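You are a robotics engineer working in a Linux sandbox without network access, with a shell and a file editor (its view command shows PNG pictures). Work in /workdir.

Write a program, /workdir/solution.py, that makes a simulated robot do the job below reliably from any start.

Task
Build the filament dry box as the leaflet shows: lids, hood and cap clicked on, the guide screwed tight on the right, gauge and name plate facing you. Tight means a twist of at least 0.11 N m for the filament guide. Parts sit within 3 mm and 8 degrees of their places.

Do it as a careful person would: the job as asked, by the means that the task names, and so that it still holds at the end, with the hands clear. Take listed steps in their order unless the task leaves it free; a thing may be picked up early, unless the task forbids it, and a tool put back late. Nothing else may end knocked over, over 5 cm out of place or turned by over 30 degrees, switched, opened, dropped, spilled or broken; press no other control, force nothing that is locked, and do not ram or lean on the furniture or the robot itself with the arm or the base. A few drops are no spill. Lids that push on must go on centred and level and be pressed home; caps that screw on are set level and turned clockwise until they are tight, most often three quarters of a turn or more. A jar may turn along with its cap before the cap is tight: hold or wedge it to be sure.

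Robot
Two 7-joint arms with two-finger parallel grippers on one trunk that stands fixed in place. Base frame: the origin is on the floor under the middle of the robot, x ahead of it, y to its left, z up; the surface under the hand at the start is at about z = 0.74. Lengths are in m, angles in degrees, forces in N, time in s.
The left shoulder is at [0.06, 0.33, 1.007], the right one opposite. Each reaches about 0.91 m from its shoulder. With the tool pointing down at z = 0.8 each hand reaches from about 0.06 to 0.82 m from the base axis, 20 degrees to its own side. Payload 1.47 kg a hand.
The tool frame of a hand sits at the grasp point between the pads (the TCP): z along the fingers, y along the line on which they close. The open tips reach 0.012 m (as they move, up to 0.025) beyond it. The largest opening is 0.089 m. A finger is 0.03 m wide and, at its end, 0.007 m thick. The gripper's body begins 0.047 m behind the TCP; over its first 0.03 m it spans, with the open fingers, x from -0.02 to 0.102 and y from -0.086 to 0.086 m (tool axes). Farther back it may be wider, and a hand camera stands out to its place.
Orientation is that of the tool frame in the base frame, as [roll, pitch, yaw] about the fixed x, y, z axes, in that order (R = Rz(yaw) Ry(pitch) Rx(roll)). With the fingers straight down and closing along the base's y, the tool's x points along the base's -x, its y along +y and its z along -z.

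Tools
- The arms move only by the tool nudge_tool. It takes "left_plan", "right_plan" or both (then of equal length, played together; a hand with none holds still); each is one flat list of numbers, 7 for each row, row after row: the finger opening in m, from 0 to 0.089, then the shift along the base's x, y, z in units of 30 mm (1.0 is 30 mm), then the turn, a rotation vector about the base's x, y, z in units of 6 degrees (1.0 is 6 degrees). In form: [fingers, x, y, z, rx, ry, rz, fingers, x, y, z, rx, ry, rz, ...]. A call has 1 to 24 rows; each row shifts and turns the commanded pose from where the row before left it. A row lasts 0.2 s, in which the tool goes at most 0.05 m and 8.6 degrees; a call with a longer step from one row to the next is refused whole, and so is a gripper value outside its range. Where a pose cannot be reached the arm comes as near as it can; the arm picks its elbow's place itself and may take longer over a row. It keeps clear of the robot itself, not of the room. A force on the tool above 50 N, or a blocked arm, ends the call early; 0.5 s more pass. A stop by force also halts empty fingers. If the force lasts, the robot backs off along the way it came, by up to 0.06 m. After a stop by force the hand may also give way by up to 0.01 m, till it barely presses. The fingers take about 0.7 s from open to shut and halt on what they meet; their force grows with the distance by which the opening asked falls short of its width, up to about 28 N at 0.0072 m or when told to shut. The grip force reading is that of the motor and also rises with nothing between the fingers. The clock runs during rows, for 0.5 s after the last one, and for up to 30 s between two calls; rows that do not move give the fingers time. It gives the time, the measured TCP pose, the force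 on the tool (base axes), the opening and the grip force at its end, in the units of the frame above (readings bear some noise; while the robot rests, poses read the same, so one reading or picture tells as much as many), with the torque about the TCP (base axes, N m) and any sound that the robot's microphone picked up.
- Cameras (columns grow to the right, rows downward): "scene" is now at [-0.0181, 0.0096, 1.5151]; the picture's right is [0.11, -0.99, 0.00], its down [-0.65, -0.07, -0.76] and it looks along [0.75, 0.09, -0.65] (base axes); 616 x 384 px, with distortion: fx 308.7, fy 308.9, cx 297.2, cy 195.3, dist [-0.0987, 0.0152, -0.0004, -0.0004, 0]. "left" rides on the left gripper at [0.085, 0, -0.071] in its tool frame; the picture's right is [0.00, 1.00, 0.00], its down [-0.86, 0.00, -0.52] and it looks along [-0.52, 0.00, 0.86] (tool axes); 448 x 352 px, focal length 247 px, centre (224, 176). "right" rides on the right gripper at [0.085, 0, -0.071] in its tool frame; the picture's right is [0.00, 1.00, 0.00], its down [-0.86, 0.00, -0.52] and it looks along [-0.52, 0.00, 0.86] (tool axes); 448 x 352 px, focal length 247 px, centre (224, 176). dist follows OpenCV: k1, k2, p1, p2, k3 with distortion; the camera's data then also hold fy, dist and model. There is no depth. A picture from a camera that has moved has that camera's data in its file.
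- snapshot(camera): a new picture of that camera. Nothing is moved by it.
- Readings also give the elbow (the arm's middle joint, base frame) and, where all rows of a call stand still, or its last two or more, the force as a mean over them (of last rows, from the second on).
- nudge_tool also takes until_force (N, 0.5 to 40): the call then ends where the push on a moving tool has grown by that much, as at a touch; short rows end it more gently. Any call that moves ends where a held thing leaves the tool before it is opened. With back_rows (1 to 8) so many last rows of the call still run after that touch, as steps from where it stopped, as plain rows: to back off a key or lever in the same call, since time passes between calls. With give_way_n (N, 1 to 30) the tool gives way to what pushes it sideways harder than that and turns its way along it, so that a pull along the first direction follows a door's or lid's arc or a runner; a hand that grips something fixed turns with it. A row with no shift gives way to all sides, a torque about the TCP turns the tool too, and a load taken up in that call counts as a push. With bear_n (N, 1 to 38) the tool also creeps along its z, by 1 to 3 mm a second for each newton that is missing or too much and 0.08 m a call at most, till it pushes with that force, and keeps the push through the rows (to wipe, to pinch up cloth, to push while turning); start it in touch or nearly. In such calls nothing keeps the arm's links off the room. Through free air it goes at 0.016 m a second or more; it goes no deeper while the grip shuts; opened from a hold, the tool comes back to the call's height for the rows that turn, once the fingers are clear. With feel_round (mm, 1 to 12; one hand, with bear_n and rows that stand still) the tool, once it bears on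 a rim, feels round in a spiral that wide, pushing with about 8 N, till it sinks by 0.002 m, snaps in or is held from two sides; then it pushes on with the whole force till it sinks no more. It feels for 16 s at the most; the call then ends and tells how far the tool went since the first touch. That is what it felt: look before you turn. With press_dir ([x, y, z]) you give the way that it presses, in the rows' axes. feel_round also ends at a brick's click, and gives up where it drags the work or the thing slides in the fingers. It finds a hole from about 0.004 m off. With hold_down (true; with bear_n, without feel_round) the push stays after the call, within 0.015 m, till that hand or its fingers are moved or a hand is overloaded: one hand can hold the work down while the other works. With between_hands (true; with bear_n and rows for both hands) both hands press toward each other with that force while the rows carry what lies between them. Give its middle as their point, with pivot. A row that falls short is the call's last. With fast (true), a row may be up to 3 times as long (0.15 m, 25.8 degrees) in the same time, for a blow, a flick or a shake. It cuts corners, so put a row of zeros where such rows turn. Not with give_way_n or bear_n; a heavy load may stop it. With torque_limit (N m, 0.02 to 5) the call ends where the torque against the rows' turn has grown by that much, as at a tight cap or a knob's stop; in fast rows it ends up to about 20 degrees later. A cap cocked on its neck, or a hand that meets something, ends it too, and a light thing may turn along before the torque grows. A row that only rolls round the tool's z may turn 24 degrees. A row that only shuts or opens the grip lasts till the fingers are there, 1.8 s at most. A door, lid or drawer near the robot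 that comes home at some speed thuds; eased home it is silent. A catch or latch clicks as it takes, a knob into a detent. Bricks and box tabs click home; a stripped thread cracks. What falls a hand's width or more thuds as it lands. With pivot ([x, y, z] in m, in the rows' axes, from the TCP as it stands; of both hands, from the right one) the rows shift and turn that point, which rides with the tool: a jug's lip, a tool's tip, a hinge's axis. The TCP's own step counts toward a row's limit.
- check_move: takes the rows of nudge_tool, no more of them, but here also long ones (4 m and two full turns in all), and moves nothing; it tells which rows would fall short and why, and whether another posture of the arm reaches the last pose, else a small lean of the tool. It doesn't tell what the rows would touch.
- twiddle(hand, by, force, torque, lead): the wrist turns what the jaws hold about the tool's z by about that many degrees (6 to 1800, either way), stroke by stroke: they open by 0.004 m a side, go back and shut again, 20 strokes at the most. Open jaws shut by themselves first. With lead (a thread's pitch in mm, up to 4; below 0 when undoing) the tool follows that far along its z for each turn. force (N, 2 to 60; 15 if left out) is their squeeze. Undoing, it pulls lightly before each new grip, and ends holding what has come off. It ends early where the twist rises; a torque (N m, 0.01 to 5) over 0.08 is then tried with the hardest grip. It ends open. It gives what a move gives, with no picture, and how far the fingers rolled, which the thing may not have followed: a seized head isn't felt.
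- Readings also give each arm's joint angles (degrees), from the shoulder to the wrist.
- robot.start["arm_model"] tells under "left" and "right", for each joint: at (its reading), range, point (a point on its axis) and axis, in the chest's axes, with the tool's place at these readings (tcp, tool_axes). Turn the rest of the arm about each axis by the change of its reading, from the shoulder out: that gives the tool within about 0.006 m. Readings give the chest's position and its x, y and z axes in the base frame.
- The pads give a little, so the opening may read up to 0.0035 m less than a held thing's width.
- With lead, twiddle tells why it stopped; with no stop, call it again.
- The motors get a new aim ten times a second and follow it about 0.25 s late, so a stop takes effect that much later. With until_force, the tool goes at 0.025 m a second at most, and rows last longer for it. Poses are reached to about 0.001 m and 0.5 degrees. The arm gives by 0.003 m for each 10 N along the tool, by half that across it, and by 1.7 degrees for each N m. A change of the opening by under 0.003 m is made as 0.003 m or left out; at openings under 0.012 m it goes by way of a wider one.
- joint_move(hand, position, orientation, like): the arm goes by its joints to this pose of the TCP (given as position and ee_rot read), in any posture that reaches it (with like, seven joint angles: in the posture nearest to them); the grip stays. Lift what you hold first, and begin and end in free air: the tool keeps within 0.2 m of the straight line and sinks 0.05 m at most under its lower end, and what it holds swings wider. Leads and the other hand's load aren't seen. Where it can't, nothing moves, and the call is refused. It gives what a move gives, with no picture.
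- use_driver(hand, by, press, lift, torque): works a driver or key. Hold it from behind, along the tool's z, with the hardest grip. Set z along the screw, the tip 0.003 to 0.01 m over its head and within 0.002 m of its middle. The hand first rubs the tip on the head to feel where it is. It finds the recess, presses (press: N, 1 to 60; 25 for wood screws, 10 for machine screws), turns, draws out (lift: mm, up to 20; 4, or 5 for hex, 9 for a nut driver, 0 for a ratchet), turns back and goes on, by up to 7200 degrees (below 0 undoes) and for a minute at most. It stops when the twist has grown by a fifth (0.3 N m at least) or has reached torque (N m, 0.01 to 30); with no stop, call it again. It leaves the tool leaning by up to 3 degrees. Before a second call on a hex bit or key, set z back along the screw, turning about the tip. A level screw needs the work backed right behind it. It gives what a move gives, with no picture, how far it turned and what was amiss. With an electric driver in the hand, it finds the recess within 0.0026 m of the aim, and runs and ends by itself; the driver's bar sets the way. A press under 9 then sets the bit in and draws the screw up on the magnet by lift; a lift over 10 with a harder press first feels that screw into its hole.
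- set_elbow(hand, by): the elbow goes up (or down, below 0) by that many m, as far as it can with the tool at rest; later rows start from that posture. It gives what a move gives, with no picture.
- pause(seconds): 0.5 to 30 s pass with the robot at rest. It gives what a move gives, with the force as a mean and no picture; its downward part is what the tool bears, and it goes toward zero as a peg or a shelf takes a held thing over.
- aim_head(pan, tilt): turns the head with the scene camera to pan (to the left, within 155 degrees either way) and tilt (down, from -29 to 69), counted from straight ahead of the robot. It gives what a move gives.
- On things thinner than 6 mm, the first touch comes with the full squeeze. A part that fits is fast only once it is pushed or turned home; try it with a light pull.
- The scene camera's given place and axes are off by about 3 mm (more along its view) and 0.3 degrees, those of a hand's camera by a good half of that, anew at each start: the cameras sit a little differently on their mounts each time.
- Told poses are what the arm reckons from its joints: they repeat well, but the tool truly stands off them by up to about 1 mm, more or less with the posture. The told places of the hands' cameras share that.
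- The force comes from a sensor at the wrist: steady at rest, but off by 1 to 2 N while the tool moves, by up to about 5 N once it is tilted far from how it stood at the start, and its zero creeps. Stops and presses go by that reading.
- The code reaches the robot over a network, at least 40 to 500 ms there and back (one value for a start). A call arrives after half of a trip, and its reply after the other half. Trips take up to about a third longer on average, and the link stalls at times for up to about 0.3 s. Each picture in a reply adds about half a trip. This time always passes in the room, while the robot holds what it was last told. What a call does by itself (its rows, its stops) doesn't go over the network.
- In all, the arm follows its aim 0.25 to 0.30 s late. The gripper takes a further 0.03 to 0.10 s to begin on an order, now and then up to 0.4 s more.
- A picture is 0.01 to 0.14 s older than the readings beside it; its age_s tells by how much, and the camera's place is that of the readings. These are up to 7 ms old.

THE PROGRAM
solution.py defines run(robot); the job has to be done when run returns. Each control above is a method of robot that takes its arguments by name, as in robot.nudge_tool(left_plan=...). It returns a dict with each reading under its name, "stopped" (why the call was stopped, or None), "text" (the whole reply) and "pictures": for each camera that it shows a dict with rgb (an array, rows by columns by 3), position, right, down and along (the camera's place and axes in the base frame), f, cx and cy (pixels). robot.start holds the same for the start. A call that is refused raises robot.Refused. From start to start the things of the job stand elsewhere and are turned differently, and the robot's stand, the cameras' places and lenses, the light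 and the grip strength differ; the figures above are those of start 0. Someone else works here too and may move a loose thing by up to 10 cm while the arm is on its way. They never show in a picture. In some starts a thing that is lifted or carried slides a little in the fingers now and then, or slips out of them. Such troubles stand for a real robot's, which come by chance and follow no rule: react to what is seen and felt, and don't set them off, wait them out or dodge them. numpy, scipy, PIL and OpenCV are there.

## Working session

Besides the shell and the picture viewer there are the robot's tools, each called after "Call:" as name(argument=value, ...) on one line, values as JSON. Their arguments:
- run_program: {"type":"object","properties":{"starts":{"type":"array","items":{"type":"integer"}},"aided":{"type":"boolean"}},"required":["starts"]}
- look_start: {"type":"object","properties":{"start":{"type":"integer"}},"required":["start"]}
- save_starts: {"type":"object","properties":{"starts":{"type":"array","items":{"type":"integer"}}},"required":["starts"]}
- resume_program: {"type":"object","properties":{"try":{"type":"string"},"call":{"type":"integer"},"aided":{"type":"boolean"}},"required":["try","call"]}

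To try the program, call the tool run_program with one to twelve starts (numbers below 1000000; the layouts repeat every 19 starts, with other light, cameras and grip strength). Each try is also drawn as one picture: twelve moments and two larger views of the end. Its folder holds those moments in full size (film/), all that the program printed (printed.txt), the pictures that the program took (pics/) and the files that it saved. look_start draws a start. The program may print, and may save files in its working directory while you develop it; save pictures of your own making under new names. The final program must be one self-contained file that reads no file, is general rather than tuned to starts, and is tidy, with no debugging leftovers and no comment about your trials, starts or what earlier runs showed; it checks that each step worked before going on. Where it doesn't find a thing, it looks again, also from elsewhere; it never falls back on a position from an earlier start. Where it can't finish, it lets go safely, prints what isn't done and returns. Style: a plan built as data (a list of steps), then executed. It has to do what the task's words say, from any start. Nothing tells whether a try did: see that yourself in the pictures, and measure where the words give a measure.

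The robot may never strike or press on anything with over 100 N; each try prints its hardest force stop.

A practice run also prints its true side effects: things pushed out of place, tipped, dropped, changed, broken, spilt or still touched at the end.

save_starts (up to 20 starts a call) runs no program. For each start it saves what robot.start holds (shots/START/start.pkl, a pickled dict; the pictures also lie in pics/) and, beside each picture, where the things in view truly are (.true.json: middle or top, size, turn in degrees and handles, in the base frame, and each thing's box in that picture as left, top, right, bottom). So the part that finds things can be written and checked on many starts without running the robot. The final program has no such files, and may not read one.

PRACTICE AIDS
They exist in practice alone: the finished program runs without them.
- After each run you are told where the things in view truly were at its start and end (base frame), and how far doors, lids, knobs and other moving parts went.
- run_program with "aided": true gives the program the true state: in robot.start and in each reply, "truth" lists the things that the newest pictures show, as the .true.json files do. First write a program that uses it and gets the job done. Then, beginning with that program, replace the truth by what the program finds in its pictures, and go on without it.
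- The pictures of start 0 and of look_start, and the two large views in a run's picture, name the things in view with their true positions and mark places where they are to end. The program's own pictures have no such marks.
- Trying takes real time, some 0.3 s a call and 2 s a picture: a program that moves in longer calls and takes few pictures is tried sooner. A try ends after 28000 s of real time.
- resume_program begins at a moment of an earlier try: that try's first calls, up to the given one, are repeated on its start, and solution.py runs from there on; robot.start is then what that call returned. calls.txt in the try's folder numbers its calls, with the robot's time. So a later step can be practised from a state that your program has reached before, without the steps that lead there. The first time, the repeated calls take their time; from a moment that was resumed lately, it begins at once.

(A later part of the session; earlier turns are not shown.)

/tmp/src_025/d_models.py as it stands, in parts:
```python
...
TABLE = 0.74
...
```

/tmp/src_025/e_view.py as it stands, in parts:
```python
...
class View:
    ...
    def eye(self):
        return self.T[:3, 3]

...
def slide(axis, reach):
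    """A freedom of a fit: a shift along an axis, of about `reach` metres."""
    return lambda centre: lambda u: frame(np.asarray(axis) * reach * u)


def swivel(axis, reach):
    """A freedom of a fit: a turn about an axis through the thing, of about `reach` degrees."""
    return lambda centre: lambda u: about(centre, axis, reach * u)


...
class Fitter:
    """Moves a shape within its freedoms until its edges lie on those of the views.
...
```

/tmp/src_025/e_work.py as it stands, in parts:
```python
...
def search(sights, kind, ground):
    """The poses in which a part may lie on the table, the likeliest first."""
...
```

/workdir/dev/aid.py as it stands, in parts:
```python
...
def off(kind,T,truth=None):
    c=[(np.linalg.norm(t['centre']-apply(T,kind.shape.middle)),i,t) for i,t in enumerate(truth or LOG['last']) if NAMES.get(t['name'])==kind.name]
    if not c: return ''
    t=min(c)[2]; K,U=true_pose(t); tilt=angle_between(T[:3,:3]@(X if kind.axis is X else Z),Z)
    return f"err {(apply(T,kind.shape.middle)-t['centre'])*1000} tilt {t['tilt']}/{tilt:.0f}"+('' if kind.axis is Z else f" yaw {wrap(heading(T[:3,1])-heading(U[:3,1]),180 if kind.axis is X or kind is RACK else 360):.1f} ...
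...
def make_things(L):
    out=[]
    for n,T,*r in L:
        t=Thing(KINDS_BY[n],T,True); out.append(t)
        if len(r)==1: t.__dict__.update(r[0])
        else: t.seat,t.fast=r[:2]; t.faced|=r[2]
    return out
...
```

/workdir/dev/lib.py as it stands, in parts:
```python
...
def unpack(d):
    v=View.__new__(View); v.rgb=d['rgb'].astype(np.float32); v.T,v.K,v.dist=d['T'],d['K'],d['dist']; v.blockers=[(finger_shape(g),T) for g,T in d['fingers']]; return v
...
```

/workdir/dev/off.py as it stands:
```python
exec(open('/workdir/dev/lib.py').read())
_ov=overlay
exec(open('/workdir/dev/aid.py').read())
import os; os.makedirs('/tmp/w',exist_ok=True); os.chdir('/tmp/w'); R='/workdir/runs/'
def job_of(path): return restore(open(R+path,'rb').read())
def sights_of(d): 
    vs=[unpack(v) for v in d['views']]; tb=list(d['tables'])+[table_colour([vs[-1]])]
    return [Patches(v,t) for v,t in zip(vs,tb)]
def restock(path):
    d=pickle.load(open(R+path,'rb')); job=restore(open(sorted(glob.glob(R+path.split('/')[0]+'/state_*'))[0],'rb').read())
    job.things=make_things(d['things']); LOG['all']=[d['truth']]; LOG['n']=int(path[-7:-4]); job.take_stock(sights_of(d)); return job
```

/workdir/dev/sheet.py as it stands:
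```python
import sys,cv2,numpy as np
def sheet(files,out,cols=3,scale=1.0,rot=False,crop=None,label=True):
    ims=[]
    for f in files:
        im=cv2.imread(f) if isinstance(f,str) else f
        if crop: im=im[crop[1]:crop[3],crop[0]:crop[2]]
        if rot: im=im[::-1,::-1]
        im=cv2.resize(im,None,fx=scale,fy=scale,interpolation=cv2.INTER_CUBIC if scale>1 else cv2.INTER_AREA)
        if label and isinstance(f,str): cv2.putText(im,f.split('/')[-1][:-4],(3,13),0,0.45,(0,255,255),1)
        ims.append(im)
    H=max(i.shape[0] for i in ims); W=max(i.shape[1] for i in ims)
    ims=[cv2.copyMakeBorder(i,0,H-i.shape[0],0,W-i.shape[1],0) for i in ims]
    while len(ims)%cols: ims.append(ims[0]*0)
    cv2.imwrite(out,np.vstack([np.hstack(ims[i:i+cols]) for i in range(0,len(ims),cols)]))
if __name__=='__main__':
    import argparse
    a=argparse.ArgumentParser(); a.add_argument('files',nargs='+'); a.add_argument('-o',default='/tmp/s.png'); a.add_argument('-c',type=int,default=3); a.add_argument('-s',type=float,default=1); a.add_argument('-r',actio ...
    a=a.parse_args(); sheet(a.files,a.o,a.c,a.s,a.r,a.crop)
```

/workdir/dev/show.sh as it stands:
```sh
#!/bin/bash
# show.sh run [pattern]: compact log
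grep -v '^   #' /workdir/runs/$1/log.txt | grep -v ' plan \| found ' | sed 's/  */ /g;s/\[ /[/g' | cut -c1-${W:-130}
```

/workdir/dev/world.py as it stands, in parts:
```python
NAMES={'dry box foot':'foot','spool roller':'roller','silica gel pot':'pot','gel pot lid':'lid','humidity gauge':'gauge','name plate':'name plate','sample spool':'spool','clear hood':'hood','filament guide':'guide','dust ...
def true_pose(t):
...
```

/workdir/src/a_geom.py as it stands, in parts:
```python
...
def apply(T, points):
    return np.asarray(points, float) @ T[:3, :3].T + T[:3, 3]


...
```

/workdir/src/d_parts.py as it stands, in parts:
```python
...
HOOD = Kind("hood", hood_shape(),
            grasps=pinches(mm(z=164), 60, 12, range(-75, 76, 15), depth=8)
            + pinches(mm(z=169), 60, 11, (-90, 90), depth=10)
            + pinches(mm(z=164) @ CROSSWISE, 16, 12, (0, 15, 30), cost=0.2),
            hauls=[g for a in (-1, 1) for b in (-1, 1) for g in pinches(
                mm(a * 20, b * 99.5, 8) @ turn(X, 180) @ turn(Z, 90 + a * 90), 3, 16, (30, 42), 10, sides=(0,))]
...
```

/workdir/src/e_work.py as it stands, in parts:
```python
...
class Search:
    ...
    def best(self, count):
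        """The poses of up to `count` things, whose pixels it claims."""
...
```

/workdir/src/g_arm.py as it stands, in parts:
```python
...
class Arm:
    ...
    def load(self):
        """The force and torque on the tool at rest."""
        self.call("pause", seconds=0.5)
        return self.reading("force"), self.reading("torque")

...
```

```bash
cd /workdir; show(){ awk -v a=$2 -v b=$3 '{ if (match($0,/#[0-9]+/)) n=substr($0,RSTART+1,RLENGTH-1)+0; if (n>=a && n<=b) print }' runs/$1/log.txt | sed 's/  */ /g' | cut -c1-${W:-190}; }; declare -f show > dev/show.sh; show 027_start78 342 370; echo; grep -n '== click hood' runs/027_start76/log.txt runs/027_start85/log.txt
```

```text
 #342 nudge l t581 p [707.5 49.9 929.7] F [-0.5, 0.1, -2.2] M [-0.01, -0.04, 0.0] g 0.06 27.8 STOP q [28 40 -4 71 -5 56 27]
 #343 pause l t582 p [707.5 49.8 929.6] F [-0.5, -0.1, -2.1] M [-0.01, -0.03, 0.01] g 0.06 28.2 q [28 40 -4 71 -5 56 27]
 #344 nudge l t585 p [707.1 49.4 926.2] F [-0.4, -1.7, -2.3] M [-0.26, -0.04, 0.0] g 0.06 27.7 q [28 40 -4 72 -5 55 27]
 #345 nudge l t586 p [707.5 49. 926.2] F [-0.7, -0.9, -1.4] M [-0.22, 0.02, 0.01] g 0.06 27.9 STOP q [28 40 -4 71 -5 56 27]
 #346 pause l t587 p [707.5 49.4 926.1] F [-0.7, -1.6, -2.3] M [-0.27, 0.0, 0.01] g 0.06 28.0 q [28 40 -4 72 -5 56 27]
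 #346 down left -0.9
 #347 nudge l t589 p [707.4 50.5 926.2] F [-0.5, 0.2, 0.6] M [-0.03, -0.04, 0.02] g 0.0716 0.0 q [28 40 -4 72 -5 56 27]
 #348 nudge l t591 p [690.4 50. 989.1] F [-0.7, 0.1, 0.5] M [0.0, -0.07, 0.01] g 0.0716 0.1 q [28 34 -4 70 -5 63 27]
 #349 locate hood moved [ 0.1 0.1 -0.8] [0. 0. 0.] s0.76/0.94 L0.51 err [-0. 0.3 -0.6] tilt 0/0 yaw 0.2 
 #349 result hood [ 0.1 0.1 10.4] (0, 0, 10)
 #350 pause l t592 p [690.4 50. 988.8] F [-0.7, -0.1, 0.7] M [0.0, -0.07, 0.02] g 0.0716 0.1 q [28 34 -4 70 -5 63 27]
== click hood 350 592.2 cpu 58
 #351 nudge l t594 p [ 693.6 54.2 1015.8] F [-0.4, 0.0, 0.1] M [-0.02, -0.04, 0.02] g 0.0445 0.0 q [25 28 0 77 -4 55 12]
 #352 locate hood moved [-0.1 -0.2 -0. ] [ 0. 0. -0.] s0.82/0.93 L0.46 err [-0.1 0.1 -0.6] tilt 0/0 yaw 0.1 
 #353 nudge l t596 p [ 693.7 54.2 1015.5] F [-0.3, 0.3, 0.6] M [-0.04, -0.01, 0.01] g 0.0 22.5 q [24 28 0 77 -4 55 11]
 #354 nudge l t598 p [714.2 49. 958.1] F [-0.7, 0.1, 0.8] M [-0.01, -0.04, 0.02] g 0.0 22.6 q [24 35 0 77 -4 48 12]
 #355 nudge l t600 p [715.5 49. 953.9] F [-0.7, 0.0, 0.9] M [0.0, -0.06, 0.03] g 0.0 23.2 q [24 35 0 77 -4 48 11]
 #356 pause l t601 p [715.5 49. 954. ] F [-0.6, -0.1, 0.6] M [0.01, -0.05, 0.03] g 0.0 23.1 q [24 35 0 77 -4 48 11]
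 #357 nudge l t602 p [715.5 49. 951.3] F [-0.9, 0.0, 1.1] M [0.04, -0.03, 0.03] g 0.0 22.2 STOP q [24 35 0 77 -4 48 11]
 #358 pause l t603 p [715.5 48.9 951.3] F [-0.7, 0.3, 0.7] M [-0.03, -0.06, 0.01] g 0.0 22.2 q [24 35 0 77 -4 48 11]
 #359 nudge l t605 p [716.1 48.3 951.1] F [-2.0, 0.9, 5.1] M [-0.01, 0.06, 0.01] g 0.0 21.6 q [24 36 0 77 -4 48 11]
 #360 nudge l t606 p [715.9 48.4 951.1] F [-1.2, 0.3, 8.9] M [0.0, 0.04, 0.01] g 0.0 22.0 q [24 35 0 77 -4 48 11]
 #361 nudge l t608 p [715.7 48.6 951.1] F [-0.8, -0.4, 12.0] M [0.01, 0.01, 0.02] g 0.0 22.0 q [24 35 0 78 -4 47 11]
 #362 nudge l t609 p [715.3 48.8 951. ] F [-0.3, -0.2, 16.1] M [0.02, 0.05, 0.02] g 0.0 22.1 q [24 35 0 78 -4 46 11]
 #363 nudge l t610 p [715. 48.9 951. ] F [0.1, -0.1, 19.6] M [0.05, 0.05, 0.02] g 0.0 21.8 q [24 34 0 79 -4 46 12]
 #364 nudge l t612 p [714.9 49. 951. ] F [-0.8, -0.2, 23.2] M [0.03, 0.09, 0.03] g 0.0 21.6 q [24 34 0 79 -4 45 11]
 #365 nudge l t613 p [714.8 49. 951. ] F [-0.5, -0.2, 26.4] M [0.08, 0.11, 0.04] g 0.0 21.6 q [24 34 0 80 -4 45 12]
 #366 nudge l t615 p [714.7 49.1 951. ] F [-0.3, 0.2, 30.0] M [0.07, 0.1, 0.02] g 0.0 22.0 q [24 34 0 80 -4 44 12]
 #367 nudge l t616 p [715. 48.7 950.2] F [-3.3, 0.3, 4.3] M [0.04, 0.04, 0.05] g 0.0 22.7 !!stopped in row 4 (left hand): the arm was blocked; the commanded pose is now the measured one HEAR
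the left arm was stopped in row 4 (left hand): the arm was blocked; the commanded pose is now the measured one; looking again
 #368 nudge l t618 p [714.5 47.4 951.1] F [-1.0, -1.3, 3.4] M [-0.06, 0.04, 0.02] g 0.0101 0.0 q [24 34 0 81 -4 43 12]
 #369 nudge l t620 p [ 714.9 49.4 1014.5] F [-0.8, 0.5, 0.4] M [-0.08, -0.09, 0.0] g 0.0101 0.0 q [24 32 0 74 -4 53 11]
 #370 nudge l t621 p [ 715.2 49.4 1032.2] F [-0.5, -0.1, 0.8] M [0.02, -0.01, 0.02] g 0.0101 0.1 q [24 32 0 71 -4 56 11]

runs/027_start76/log.txt:464:== click hood 364 631.1 cpu 70
runs/027_start85/log.txt:495:== click hood 390 764.8 cpu 79
```

```bash
cd /workdir; . dev/show.sh; grep '#367' runs/027_start78/log.txt | head -1 | cut -c150-400; show 027_start76 373 386 | cut -c1-150;  echo; show 027_start78 407 416 | cut -c1-170; diff <(sed -n '/def press/,/def swing/p' /tmp/src_025/g_arm.py) <(sed -n '/def press/,/def swing/p' src/g_arm.py)
```

```text
e commanded pose is now the measured one HEARD snap q [24 34  0 81 -4 43 12]
 #373 nudge r t644 p [665.7 0.3 951.4] F [-0.6, -0.4, 5.1] M [-0.05, 0.14, -0.01] g 0.0 22.2 q [ 20 31 12 84 -16 46 24]
 #374 nudge r t645 p [665.6 0.2 951.3] F [-0.4, -0.1, 8.7] M [-0.04, 0.16, -0.03] g 0.0 22.3 q [ 20 31 12 85 -16 46 24]
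 #375 nudge r t646 p [665.2 0.3 951.3] F [0.1, -0.3, 12.7] M [-0.03, 0.15, -0.03] g 0.0 22.3 q [ 20 30 12 86 -16 45 25]
 #376 nudge r t648 p [665. 0.3 951.3] F [0.7, 0.2, 16.2] M [-0.04, 0.18, -0.01] g 0.0 22.0 q [ 20 30 12 86 -16 45 25]
 #377 nudge r t649 p [664.7 0.4 951.3] F [0.7, -0.2, 19.8] M [-0.04, 0.17, -0.01] g 0.0 21.8 q [ 20 30 12 87 -16 44 25]
 #378 nudge r t651 p [664.6 0.3 951.2] F [0.1, 0.0, 23.3] M [-0.03, 0.16, -0.03] g 0.0 22.2 q [ 20 30 12 87 -17 44 25]
 #379 nudge r t652 p [664.4 -0.2 950.1] F [0.5, 0.0, 26.7] M [-0.1, 0.18, -0.04] g 0.0 22.5 HEARD snap q [ 20 30 12 88 -17 43 25]
 #380 nudge r t654 p [663.9 -0. 950.1] F [0.4, 0.3, 1.2] M [-0.02, 0.09, -0.02] g 0.0 23.0 q [ 20 31 12 85 -16 46 24]
 #381 nudge r t656 p [ 642.8 -5.3 1011.6] F [0.2, 0.5, 0.7] M [-0.04, 0.07, -0.05] g 0.0 22.2 q [ 20 24 13 85 -14 53 23]
 #382 pause r t657 p [ 642.8 -5.3 1011.2] F [0.0, 0.3, 0.3] M [-0.01, 0.03, -0.04] g 0.0 22.3 q [ 20 24 13 85 -14 53 23]
== place guide 382 656.6 cpu 70
 #382 plan guide l3 lean 22/22 open 0.050/0.038 q [54 49 2 85 2 24 -6] to [659.9 -72.4 907.5] cpu 0
 #383 nudge r t658 p [ 642.8 -5.6 1031.4] F [-0.6, 0.6, 0.9] M [-0.06, -0.03, -0.05] g 0.0 21.6 q [ 20 24 14 82 -14 56 23]
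 #384 joint r t660 p [ 379.5 -500.3 1069.7] F [0.6, 0.0, 0.8] M [0.04, 0.13, -0.02] g 0.0 22.5 q [-28 -30 -3 131 4 71 -31]
 #385 joint l t662 p [ 452.6 -243.7 1031.7] F [0.5, 0.1, 0.0] M [-0.03, 0.07, -0.01] g 0.0556 0.0 q [54 28 2 77 1 54 -5]
 #386 nudge l t665 p [ 453.6 -240.6 833.5] F [0.3, 0.0, -0.2] M [-0.01, 0.02, 0.0] g 0.0496 0.1 q [52 38 3 93 1 26 -6]

 #407 nudge l t682 p [711. 49.1 950.6] F [-2.2, 0.9, 5.7] M [0.03, 0.13, 0.03] g 0.0 21.8 q [26 29 -3 92 -8 29 15]
 #408 nudge l t683 p [710.9 49.3 950.5] F [0.8, -0.3, 8.3] M [0.02, 0.0, 0.04] g 0.0 21.9 q [26 29 -2 93 -7 28 15]
 #409 nudge l t684 p [710.8 49.4 950.5] F [-1.0, 0.4, 12.5] M [0.04, 0.04, 0.06] g 0.0 21.8 q [26 29 -2 93 -7 28 15]
 #410 nudge l t686 p [710.6 49.5 950.5] F [-0.2, -0.7, 15.4] M [0.05, -0.02, 0.07] g 0.0 21.8 q [26 28 -3 94 -7 28 15]
 #411 nudge l t687 p [710.4 49.5 950.5] F [-0.1, -0.1, 18.8] M [0.06, 0.02, 0.06] g 0.0 22.2 q [26 28 -3 94 -8 27 15]
 #412 nudge l t689 p [710.4 49.5 950.5] F [-2.0, 0.9, 22.7] M [0.09, 0.07, 0.05] g 0.0 22.0 q [26 28 -3 94 -8 27 15]
 #413 nudge l t690 p [710.1 49.6 950.5] F [1.5, -0.2, 25.6] M [0.01, 0.0, 0.03] g 0.0 21.9 q [26 28 -3 95 -8 26 15]
 #414 nudge l t691 p [710. 49.6 950.4] F [-0.6, 0.5, 29.5] M [0.06, 0.02, 0.03] g 0.0 22.5 q [26 28 -3 95 -8 25 15]
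 #415 nudge l t693 p [710.1 49.6 950.6] F [-2.9, 0.7, 4.6] M [0.05, 0.11, 0.03] g 0.0 22.9 !!stopped in row 4 (left hand): the arm was blocked; the commanded pose is now 
the left arm was stopped in row 4 (left hand): the arm was blocked; the commanded pose is now the measured one; looking again
 #416 nudge l t694 p [710. 48.9 951. ] F [-0.8, -1.7, 3.9] M [0.02, 0.07, 0.06] g 0.0097 0.0 q [26 28 -3 96 -8 24 16]
4a5
>         True if it bore the whole force.
8c9
<             return
---
>             return False
17a19
>         return force[2] >= limit
```

```bash
cd /workdir; python3 - <<'E'
import glob,re,collections
D=collections.defaultdict(list)
for f in sorted(glob.glob('runs/02[3-7]*/log.txt')):
    step=''; last=0
    for l in open(f):
        if l.startswith('=='): step=' '.join(l.split()[1:3])
        m=re.search(r' F \[(.*?)\]',l)
        if m and step.startswith('click'):
            z=float(m[1].split(',')[2])
            if 'snap' in l: D[step].append(f"{last:.0f}/{z:.0f}{'B' if 'blocked' in l else ''}")
            elif 'blocked' in l: D[step].append(f"({last:.0f}B)")
            last=z
for k,v in D.items(): print(k,' '.join(v[-45:]))
E
grep -n 'bear_n\|press_dir' -r dev/*.py /tmp/src_025 | head
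```

```text
click cap 18/21 11/14 16/19 19/23 17/19 11/14 7/10 18/22 10/13 21/24 10/12 13/16 15/18 22/25 22/26 12/15 16/17
click lid 13/14 22/25 14/16 13/16 8/11 21/24 13/14 21/24 13/15 12/16 21/24 22/25 21/24 21/24 23/26 18/21 14/16 12/15 27/30 19/21 18/20 16/19 15/17 22/25 9/12 12/14 22/26 21/24 22/25 14/17 8/11 26/28 20/23 15/16 12/16 15/19 18/21 16/18 19/23 14/18 20/24 13/16 13/16 21/25 16/18
click hood 20/23 26/29 23/25 21/24 25/27 25/28 20/23 19/21 24/28 26/28 23/25 23/26 23/27 26/1B (26B) 30/4B (30B) (30B) 28/0B (27B) (26B) 20/24 25/28 26/28 19/22 16/19 24/26 20/23
```

```bash
cd /workdir; . dev/show.sh; W=175 show 027_start86 104 134; python3 dev/sheet.py runs/027_start86/1{0,1,2,3}*_{held,locate}_*.jpg -o /tmp/s.png -c 5 -s 1
```

```text
 #104 nudge r t215 p [497.5 177.5 846. ] F [-0.6, 0.1, 0.0] M [-0.02, -0.06, -0.01] g 0.0543 0.0 q [ 49 33 0 100 -4 25 7]
 #105 locate pot moved [ 1.1 -0.7 -0. ] [0. 0. 0.] s0.75/1.00 L0.65 err [-1. 0.1 -0.3] tilt 0/0 
 #105 plan pot r3 lean 22/22 open 0.054/0.042 q [51 44 -2 93 -2 21 6] to [732.2 -73.7 747.9] cpu 0
 #106 nudge r t217 p [497.5 177.6 846.2] F [0.0, 0.0, 0.2] M [-0.02, 0.03, 0.02] g 0.0543 0.0 q [ 49 33 0 100 -4 25 8]
 #107 nudge r t221 p [513.1 193.8 788.5] F [-0.4, -0.2, 0.2] M [0.01, -0.02, 0.01] g 0.0543 0.0 q [49 43 0 94 -4 21 8]
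 #108 locate pot moved [0.1 0.2 0.4] [0. 0. 0.] s0.75/1.00 L0.61 err [-1. 0.3 0.2] tilt 0/0 
 #109 nudge r t223 p [514.3 194.9 786. ] F [-0.2, 0.1, 0.0] M [-0.02, 0.0, 0.01] g 0.0543 0.2 q [50 44 0 93 -4 22 8]
 #110 nudge r t224 p [514.2 194.9 786. ] F [-0.4, 0.0, 0.3] M [-0.02, -0.01, 0.01] g 0.0296 28.5 q [50 44 0 93 -4 22 8]
 #111 nudge r t230 p [725.5 -75.8 817.7] F [0.0, 0.3, -0.2] M [-0.07, 0.04, 0.0] g 0.0296 27.8 q [27 44 -7 88 5 27 3]
 #112 held pot moved [0.9 0.2 0.4] [ 0.1 -0.4 -0. ] s0.73/0.87 L0.54 err [-0.4 0.5 0.4] tilt 1/1 
 #112 locate foot moved [-0.4 -4.1 -1.1] [ 0. 0. -0.3] s0.45/0.48 L0.49 err [ 0.4 -0.9 -3.4] tilt 0/0 yaw 0.0 
 #113 nudge r t232 p [724.1 -79.8 818. ] F [-0.2, 0.4, -0.1] M [-0.08, 0.02, 0.0] g 0.0296 27.8 q [27 44 -7 87 5 28 3]
 #114 held pot moved [0. 0.1 0.1] [ 0.2 -0. -0. ] s0.74/0.88 L0.55 err [-0.1 0.2 0.7] tilt 0/0 
 #114 locate foot moved [-0.1 0.1 -0.1] [0. 0. 0.1] s0.47/0.46 L0.48 err [ 0.3 -0.8 -3.5] tilt 0/0 yaw 0.1 
 #115 nudge r t234 p [723. -79.7 818.3] F [-0.4, 0.2, -0.2] M [-0.05, -0.01, 0.0] g 0.0296 28.6 q [27 43 -7 88 5 28 3]
 #116 pause r t236 p [723. -79.7 818.2] F [-0.2, 0.2, 0.0] M [-0.05, 0.02, 0.0] g 0.0296 27.9 q [27 43 -7 88 5 28 3]
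 #117 nudge r t239 p [723.6 -79.2 796.1] F [-0.6, 0.8, 0.7] M [-0.03, 0.0, 0.01] g 0.0296 28.4 STOP q [27 46 -7 88 5 26 3]
 #118 pause r t240 p [723.7 -79.2 796.1] F [-0.6, 0.7, 0.3] M [-0.05, -0.02, 0.0] g 0.0296 27.9 q [27 46 -7 88 5 26 3]
 #119 nudge r t243 p [723.8 -79.3 796.1] F [-0.4, 1.6, 3.6] M [-0.08, -0.04, 0.01] g 0.0296 27.8 q [27 46 -7 88 5 25 3]
 #120 nudge r t246 p [723.6 -79.4 796. ] F [-0.5, 0.5, 3.5] M [-0.06, -0.07, 0.0] g 0.0296 28.1 q [27 46 -7 88 5 25 4]
 #121 nudge r t249 p [723.6 -79.3 796. ] F [-0.2, 0.4, 3.7] M [-0.09, -0.02, 0.01] g 0.0296 27.8 q [27 46 -7 88 5 25 4]
 #122 nudge r t253 p [723.4 -79.4 796. ] F [-0.9, 0.6, 3.8] M [-0.07, -0.01, 0.01] g 0.0296 27.7 q [27 46 -7 88 5 25 4]
 #122 down left 4.3
 #123 nudge r t255 p [723. -79.1 805. ] F [-0.2, -0.1, -0.2] M [-0.01, 0.01, 0.02] g 0.0296 27.5 q [27 45 -7 88 5 27 4]
 #124 held pot moved [0.1 0. 0.2] [-0. -0.1 -0. ] s0.76/0.87 L0.54 err [-0.2 0.1 1. ] tilt 0/0 
 #124 locate foot moved [-0.4 -0. -0.1] [ 0. 0. -0.1] s0.49/0.42 L0.47 err [-0.1 -0.8 -3.6] tilt 0/0 yaw -0.0 
 #125 nudge r t257 p [723.2 -80.3 804.9] F [0.0, 0.2, -0.1] M [-0.04, 0.03, 0.02] g 0.0296 27.7 q [26 45 -7 88 5 27 3]
 #126 pause r t258 p [723.1 -80.3 804.8] F [-0.1, 0.1, -0.2] M [-0.03, 0.0, 0.02] g 0.0296 27.8 q [26 45 -7 88 5 27 3]
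 #127 nudge r t260 p [723.3 -79.6 796. ] F [-0.1, -0.1, 0.3] M [0.04, 0.02, 0.05] g 0.0296 27.7 STOP q [26 46 -7 88 5 25 4]
 #128 pause r t262 p [722.9 -79.4 796.1] F [0.2, 0.9, -0.2] M [0.02, 0.0, 0.04] g 0.0296 28.3 q [27 46 -7 88 4 26 4]
 #129 nudge r t265 p [723.5 -79.5 796. ] F [-2.2, 1.1, 3.8] M [0.01, -0.02, 0.01] g 0.0296 27.8 q [26 46 -6 88 5 25 3]
 #130 nudge r t268 p [723. -79.2 796. ] F [-0.4, 0.1, 3.2] M [0.03, -0.01, 0.02] g 0.0296 28.5 q [27 46 -7 88 4 25 4]
 #131 nudge r t271 p [722.9 -79.7 795.9] F [-0.2, 0.6, 3.7] M [-0.02, 0.06, 0.02] g 0.0296 28.0 q [26 45 -6 88 4 25 4]
 #132 nudge r t274 p [723. -79.7 796. ] F [-1.7, 0.0, 4.5] M [0.02, -0.02, 0.02] g 0.0296 27.4 q [26 46 -6 88 4 25 4]
 #132 down left 4.7
 #133 nudge r t276 p [722.1 -79.4 805.1] F [0.0, -0.2, -0.1] M [0.01, 0.04, 0.03] g 0.0296 28.3 q [26 44 -6 88 4 27 4]
 #134 held pot moved [ 0. -0. 0.1] [-0. -0. -0.] s0.76/0.87 L0.55 err [-0. 0.7 1.2] tilt 0/0 
 #134 locate foot moved [-0.5 -0.5 -0.2] [ 0. 0. -0.3] s0.49/0.41 L0.46 err [-0.6 -1.2 -3.8] tilt 0/0 yaw -0.3 [ WARN:0@0.043] global loadsave.cpp:275 findDecoder imread_('runs/027_start86/10*_held_*.jpg'): can't open/read file: check file path/integrity
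Traceback (most recent call last):
  File "/workdir/dev/sheet.py", line 18, in <module>
    a=a.parse_args(); sheet(a.files,a.o,a.c,a.s,a.r,a.crop)
                      ~~~~~^^^^^^^^^^^^^^^^^^^^^^^^^^^^^^^^
  File "/workdir/dev/sheet.py", line 8, in sheet
    im=cv2.resize(im,None,fx=scale,fy=scale,interpolation=cv2.INTER_CUBIC if scale>1 else cv2.INTER_AREA)
cv2.error: OpenCV(4.12.0) /io/opencv/modules/imgproc/src/resize.cpp:4208: error: (-215:Assertion failed) !ssize.empty() in function 'resize'
```

View /tmp/s.png

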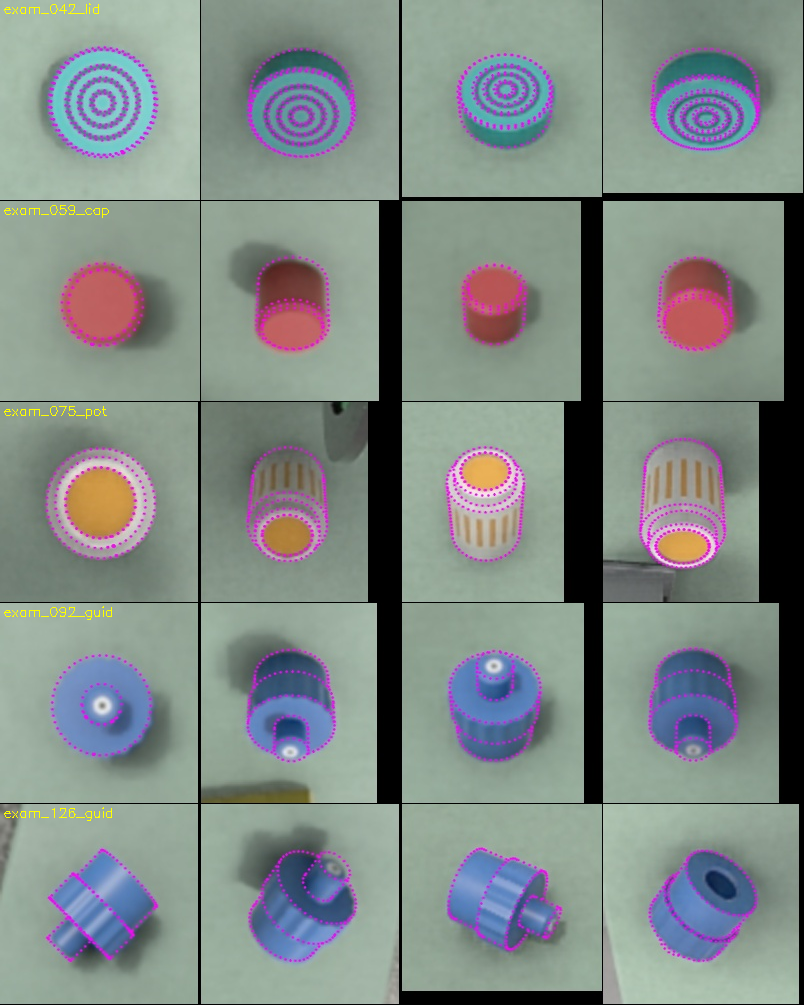

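```bash
cd /workdir; . dev/show.sh; W=150 show 027_start93 600 630 | grep -v pause; echo; W=150 show 027_start87 660 684 | grep -v pause; sed -n '/def locate(/,/def locate_held/p' /tmp/src_025/j_job.py
```

```text
 #600 locate cap moved [ 0.1 -0.1 0.3] [0. 0. 0.] s0.65/1.00 L0.66 err [0.6 0.3 0.3] tilt 0/0 
 #601 nudge r t1244 p [ 594.3 -374.9 770.6] F [0.6, -0.7, 0.5] M [0.11, 0.1, 0.03] g 0.042 0.1 q [ -6 24 2 127 2 14 -7]
 #602 nudge r t1245 p [ 594.3 -375. 770.7] F [0.6, -0.7, 0.5] M [0.11, 0.1, 0.04] g 0.0177 27.8 q [ -6 24 2 127 2 14 -7]
 #603 nudge r t1252 p [689.5 -75.7 963.1] F [0.6, -0.7, 0.1] M [0.11, 0.1, 0.04] g 0.0177 27.4 q [15 31 9 81 -4 54 -1]
 #604 nudge r t1254 p [705.8 -26.6 978.8] F [0.5, -0.6, 0.6] M [0.09, 0.1, 0.03] g 0.0177 28.1 q [19 39 10 64 -6 62 -2]
 #605 held cap moved [-0.4 -0.3 0.3] [ 0.1 -0.1 -0. ] s0.66/0.70 L0.65 err [-1. -0.2 0.1] tilt 0/0 
 #605 locate hood moved [ 0.5 -0.1 1.7] [0. 0. 0.3] s0.73/0.83 L0.32 err [ 0.5 -1.1 2.2] tilt 0/0 yaw 0.3 
 #606 nudge r t1257 p [707.7 -24.7 978.7] F [0.7, -0.9, 0.4] M [0.13, 0.12, 0.05] g 0.0177 27.8 q [19 40 10 63 -6 62 -2]
 #608 nudge r t1261 p [708.7 -24.6 963.4] F [0.7, -0.7, 0.7] M [0.11, 0.11, 0.03] g 0.0177 28.4 STOP q [19 40 10 65 -6 60 -2]
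 #610 nudge r t1266 p [709. -24.3 963.4] F [-0.2, -1.2, 4.4] M [0.11, 0.09, 0.04] g 0.0177 28.1 q [19 40 10 66 -6 59 -2]
 #611 nudge r t1269 p [708.7 -24.4 963.4] F [0.4, -1.0, 3.3] M [0.1, 0.12, 0.05] g 0.0177 27.8 q [19 40 10 65 -6 60 -2]
 #612 nudge r t1272 p [708.1 -24.7 963.4] F [-0.5, -1.0, 4.7] M [0.03, 0.13, 0.03] g 0.0177 27.9 q [19 40 10 66 -6 59 -2]
 #613 nudge r t1276 p [706.8 -24.9 962.2] F [-2.2, -1.5, 3.2] M [0.05, 0.19, 0.04] g 0.0177 27.7 q [19 40 9 65 -6 60 -2]
 #613 down left 4.1
 #614 nudge r t1278 p [708.3 -24.4 972.1] F [0.7, -0.8, -0.1] M [0.13, 0.1, 0.04] g 0.0177 28.4 q [19 40 9 63 -6 62 -2]
 #615 held cap moved [ 0. -0. 0.1] [ 0. -0.1 0. ] s0.70/0.70 L0.65 err [-0.5 -0.1 0.5] tilt 0/0 
 #615 locate hood moved [ 0.6 -0.3 -0.1] [ 0. 0. -0.1] s0.73/0.86 L0.32 err [ 1.1 -1.4 1.9] tilt 0/0 yaw 0.3 
 #616 nudge r t1281 p [708. -25.4 972.2] F [0.8, -0.5, 0.2] M [0.09, 0.13, 0.04] g 0.0177 27.8 q [19 40 9 64 -6 62 -2]
 #618 nudge r t1284 p [707.5 -25.2 962.7] F [0.2, -0.4, 0.4] M [0.1, 0.09, 0.03] g 0.0177 27.9 STOP q [19 40 9 65 -6 60 -2]
 #620 nudge r t1289 p [706.5 -25.3 962. ] F [-2.3, -1.4, 3.8] M [0.05, 0.2, 0.04] g 0.0177 28.3 q [19 40 10 66 -6 60 -2]
 #621 nudge r t1292 p [705.6 -25.5 959.5] F [-1.7, 0.2, -0.7] M [0.14, 0.17, 0.06] g 0.0177 28.1 q [19 40 10 67 -5 59 -2]
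 #622 nudge r t1294 p [705.5 -25.5 959.2] F [-0.7, -0.1, -0.5] M [0.09, 0.15, 0.04] g 0.0177 27.6 STOP q [19 40 10 67 -6 58 -2]
 #624 nudge r t1298 p [705.1 -25.7 956. ] F [0.3, 0.3, 0.4] M [0.1, 0.08, 0.03] g 0.0177 27.9 q [19 40 10 68 -5 58 -2]
 #625 nudge r t1300 p [705.2 -25.6 955.7] F [0.3, -0.3, 1.2] M [0.09, 0.09, 0.04] g 0.0177 27.6 STOP q [19 40 10 67 -5 58 -2]
 #626 down left -1.3
 #627 nudge r t1303 p [705.3 -25.6 955.7] F [0.6, -0.6, 0.3] M [0.08, 0.1, 0.03] g 0.0299 0.1 q [19 40 10 67 -5 58 -2]
 #628 nudge r t1306 p [ 690.7 -33.8 1018.3] F [0.5, -0.5, 0.2] M [0.07, 0.1, 0.03] g 0.0299 0.1 q [18 35 10 65 -5 66 -3]
 #629 locate hood moved [-2.4 2.4 0. ] [0. 0. 0.] s0.82/0.64 L0.28 err [-1.3 1. 1.5] tilt 0/0 yaw 0.2 
 #629 locate cap moved [-0.6 -4.3 0.1] [0. 0. 0.] s0.58/0.91 L0.68 err [-0.6 -0.5 -1.4] tilt 0/0 
 #629 result cap [ -0.7 -72.4 176.2] None
the cap does not sit right; looking again
 #630 nudge r t1308 p [ 691.1 -34. 1051.1] F [0.5, -0.6, 1.1] M [0.08, 0.09, 0.03] g 0.0299 0.1 q [19 36 10 58 -5 71 -3]

 #660 joint r t1213 p [ 497.4 -451.1 1038.6] F [1.0, -0.1, -0.3] M [0.01, 0.1, 0.06] g 0.0456 0.0 q [ -18 -4 -5 110 15 76 -102]
 #661 nudge r t1216 p [ 497.9 -450.1 834.4] F [1.3, -0.3, 0.1] M [0.03, 0.15, 0.07] g 0.0416 0.1 q [ -17 10 -4 129 22 45 -112]
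 #662 locate cap moved [ 0.8 0.3 -0.1] [0. 0. 0.] s0.46/1.00 L0.65 err [ 0.4 -0.7 -0.1] tilt 0/0 
 #662 plan cap r2 lean 15/15 open 0.042/0.030 q [ -26 18 8 131 23 34 -112] to [707.6 -73.8 924.8] cpu 0
 #663 nudge r t1218 p [ 499.4 -449.7 833.7] F [1.0, -0.5, 0.0] M [0.06, 0.11, 0.06] g 0.0416 0.0 q [ -17 10 -4 129 22 45 -112]
 #664 nudge r t1222 p [ 502.5 -435.7 775.2] F [1.1, -0.4, -0.1] M [0.03, 0.13, 0.07] g 0.0416 0.1 q [ -17 18 -1 130 27 36 -115]
 #665 locate cap moved [-0.2 0.2 0.2] [0. 0. 0.] s0.52/1.00 L0.66 err [ 0.2 -0.5 0.1] tilt 0/0 
 #666 nudge r t1223 p [ 503.4 -433.3 771.1] F [1.1, -0.4, 0.0] M [0.04, 0.13, 0.06] g 0.0416 0.0 q [ -16 18 -1 131 27 35 -116]
 #667 nudge r t1225 p [ 503.4 -433.3 771.1] F [1.2, -0.4, 0.2] M [0.03, 0.13, 0.06] g 0.0176 27.5 q [ -16 18 -1 131 27 35 -116]
 #668 nudge r t1231 p [ 664.3 -146.6 927.6] F [1.1, -0.3, -0.3] M [0.05, 0.1, 0.05] g 0.0176 27.8 q [ 20 23 -6 97 12 46 -30]
 #669 nudge r t1233 p [703.2 -76.5 971.5] F [0.9, -0.5, -0.1] M [0.06, 0.08, 0.05] g 0.0176 27.6 q [ 26 34 -7 75 8 57 -13]
 #670 held cap moved [-0.3 -0. 0. ] [ 0. -0.1 -0. ] s0.50/0.66 L0.64 err [ 0.5 0.1 -0.5] tilt 0/0 
 #670 locate hood moved [ 2.2 -3.1 0.1] [ 0. 0. -0.] s0.66/0.90 L0.31 err [ 1.2 -3.2 -0.5] tilt 0/0 yaw 0.5 
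 #671 nudge r t1235 p [704.7 -78.5 971.3] F [0.7, -0.2, -0.1] M [0.01, 0.05, 0.05] g 0.0176 28.4 q [ 26 34 -7 74 8 58 -13]
 #673 nudge r t1238 p [704.6 -78.2 961.9] F [0.7, -0.2, -0.1] M [0.07, 0.1, 0.05] g 0.0176 27.9 STOP q [ 26 34 -7 75 8 56 -13]
 #675 nudge r t1242 p [704.6 -77.3 961.4] F [-1.5, 0.1, 3.0] M [0.07, 0.25, 0.08] g 0.0176 27.7 q [ 26 34 -7 76 8 56 -13]
 #676 nudge r t1245 p [704.1 -77.3 958.3] F [-0.4, 1.4, -0.2] M [0.14, 0.14, 0.08] g 0.0176 27.6 q [ 26 34 -7 76 8 56 -13]
 #677 nudge r t1246 p [703.8 -77.5 955.4] F [0.7, 0.6, 0.2] M [0.13, 0.13, 0.07] g 0.0176 27.8 STOP q [ 26 34 -7 76 8 55 -12]
 #679 nudge r t1251 p [703.7 -77.3 955.2] F [-0.1, 0.8, 3.0] M [0.11, 0.09, 0.06] g 0.0176 27.5 q [ 26 34 -7 77 7 55 -12]
 #680 nudge r t1254 p [703.7 -77.3 955.2] F [-0.3, 0.9, 4.5] M [0.09, 0.14, 0.07] g 0.0176 28.2 q [ 26 34 -7 77 7 55 -12]
 #680 down left 1.8
 #681 nudge r t1256 p [703.7 -77.4 955.3] F [1.3, -0.5, -0.1] M [0.06, 0.14, 0.05] g 0.03 0.0 q [ 26 34 -7 77 7 55 -12]
 #682 nudge r t1258 p [ 688.7 -85.7 1013.6] F [1.3, -0.3, -0.1] M [0.04, 0.14, 0.05] g 0.03 0.1 q [ 25 29 -7 75 7 62 -12]
 #683 locate hood moved [0. 0. 0.] [ 0. 0. -0.] s0.00/0.00 L0.24 err [ 1.2 -3.2 -1.8] tilt 0/0 yaw 0.5 
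 #683 result cap [ -1.7 -67.6 176.8] None
the hood is not where it was; looking again
 #684 nudge r t1259 p [ 689.2 -85.6 1047.7] F [1.2, 0.1, -0.6] M [-0.02, 0.1, 0.04] g 0.03 0.0 q [ 25 29 -7 69 6 68 -12]
    def locate(self, thing, arm, view, reach=0.012, rise=0.0):
        """Fits a thing to a close view; it may lie `reach` aside and `rise` higher or lower."""
        wide = [slide(X, reach), slide(Y, reach)] + [swivel(Z, 700 * reach)] * (not thing.kind.stands_round(thing.T))
        wide, narrow = (wide + [slide(Z, rise)], []) if rise else (wide, [slide(Z, 0.001)])
        fit = Fitter([view], thing.kind.shape, thing.T, wide, narrow, self.bodies(thing)).best()
        self.note("locate", thing, view, *fit, self.resembles(thing, arm, view, fit.T))
        large = thing.kind in (FOOT, HOOD)
        if fit.share < 0.1 or fit.score < (0.42 if large else 0.2) or not (large or self.resembles(thing, arm, view, fit.T) > 0.2):
            raise Trouble(f"the {thing.kind.name} is not where it was")
        thing.T = fit.T

    def resembles(self, thing, arm, view, T):
        sight = Patches(view, arm.table)
        for other in self.things:
            if other is not thing:
                sight.claim(*other.body)
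        return likeness([sight], thing.kind.shape, T)

    def locate_box(self, arm, view):
        """Fits the foot, or what is built high enough to hide it, and moves the whole box along."""
        base = max((thing for thing in self.things if thing.seat is not None and thing.kind in (FOOT, HOOD)),
                   key=lambda thing: thing.seat[2])
        before = base.T
        self.locate(base, arm, view, 0.005)
        for thing in self.things:
            if thing.seat is not None and thing is not base:
                thing.T = base.T @ inverse(before) @ thing.T

    def locate_held(self, thing, arm, view, grip):
```

```bash
cd /workdir; python3 dev/sheet.py runs/027_start93/6[0-2]*_{held,locate}_*.jpg runs/027_start87/6[7-8]*_{held,locate}_*.jpg -o /tmp/s2.png -c 6 -s 0.8
```

```text
(no output)
```

View /tmp/s2.png

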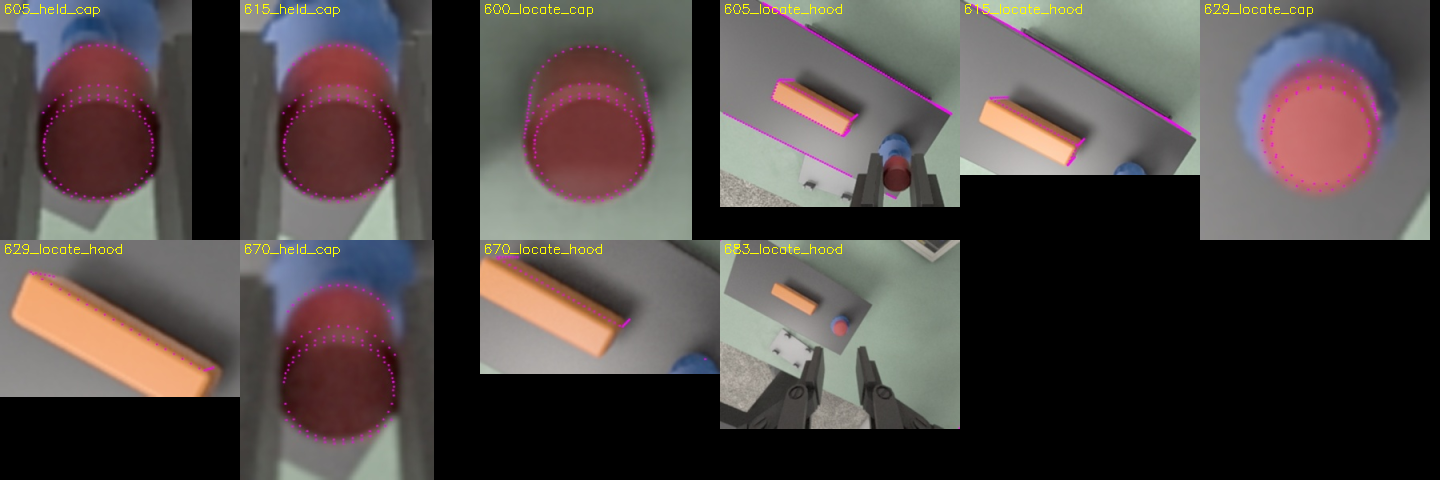

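```bash
cd /workdir; cat > /tmp/g4.py <<'E'
exec(open('/workdir/dev/off.py').read())
for f in sorted(glob.glob(R+'027_start87/*_locate_[fh]oo[td].pkl'))[-16::3]:
    d=pickle.load(open(f,'rb')); T=d['things'][0][1]; print(f[-20:],'skew %.1e'%np.abs(T[:3,:3].T@T[:3,:3]-np.eye(3)).max(), 'z',T[2,3].round(4))
rng=np.random.default_rng(0)
for pat in ('foot','hood'):
  E=collections.defaultdict(list)
  fs=sorted(glob.glob(R+f'027_*/[0-3]*_locate_{pat}.pkl' if pat=='foot' else R+f'027_*/[34]*_locate_{pat}.pkl'))
  for f in fs[::3 if pat=='foot' else 1]:
    d=pickle.load(open(f,'rb')); things=make_things(d['things']); th=things[d['i']]; k=th.kind
    if th.seat is None or np.abs(th.T[:3,:3].T@th.T[:3,:3]-np.eye(3)).max()>1e-4: continue
    tr=[t for t in d['truth'] if NAMES.get(t['name'])==k.name]
    if not tr: continue
    U=true_pose(tr[0])[1]; v=unpack(d['view']); T0=th.T.copy(); T0[2,3]=TABLE+(0.010+0.0012*(not th.fast))*(k is HOOD)
    oth=[t.body for t in things if t is not th]
    for name,narrow in (('z',[slide(Z,.001)]),('noz',[])):
        fit=Fitter([v],k.shape,T0,[slide(X,.005),slide(Y,.005),swivel(Z,3.5)],narrow,oth).best()
        E[name].append(np.r_[(apply(fit.T,k.shape.middle)-tr[0]['centre'])*1000,fit.score])
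  for n,e in E.items():
    e=np.array(e); print(pat,n,len(e),'mean',e.mean(0).round(2).tolist(),'sd',e.std(0).round(2).tolist(),'n>2.5:',(np.hypot(e[:,0],e[:,1])>2.5).sum())
E
python3 /tmp/g4.py
```

```text
/325_locate_hood.pkl skew 2.1e-05 z 0.74
/340_locate_hood.pkl skew 2.1e-05 z 0.74
/393_locate_foot.pkl skew 1.9e-04 z 0.74
/410_locate_hood.pkl skew 5.6e-04 z 0.7397
/450_locate_hood.pkl skew 1.7e-03 z 0.7402
/683_locate_hood.pkl skew 4.5e-02 z 0.7413
foot z 92 mean [-0.19, -0.21, 0.13, 0.64] sd [0.4, 0.66, 0.54, 0.06] n>2.5: 0
foot noz 92 mean [-0.28, -0.23, -0.25, 0.61] sd [0.42, 0.68, 0.0, 0.07] n>2.5: 0
hood z 10 mean [0.07, -0.22, 0.05, 0.81] sd [0.36, 0.61, 0.45, 0.07] n>2.5: 0
hood noz 10 mean [0.1, -0.18, 0.12, 0.79] sd [0.35, 0.56, 0.1, 0.07] n>2.5: 0
```

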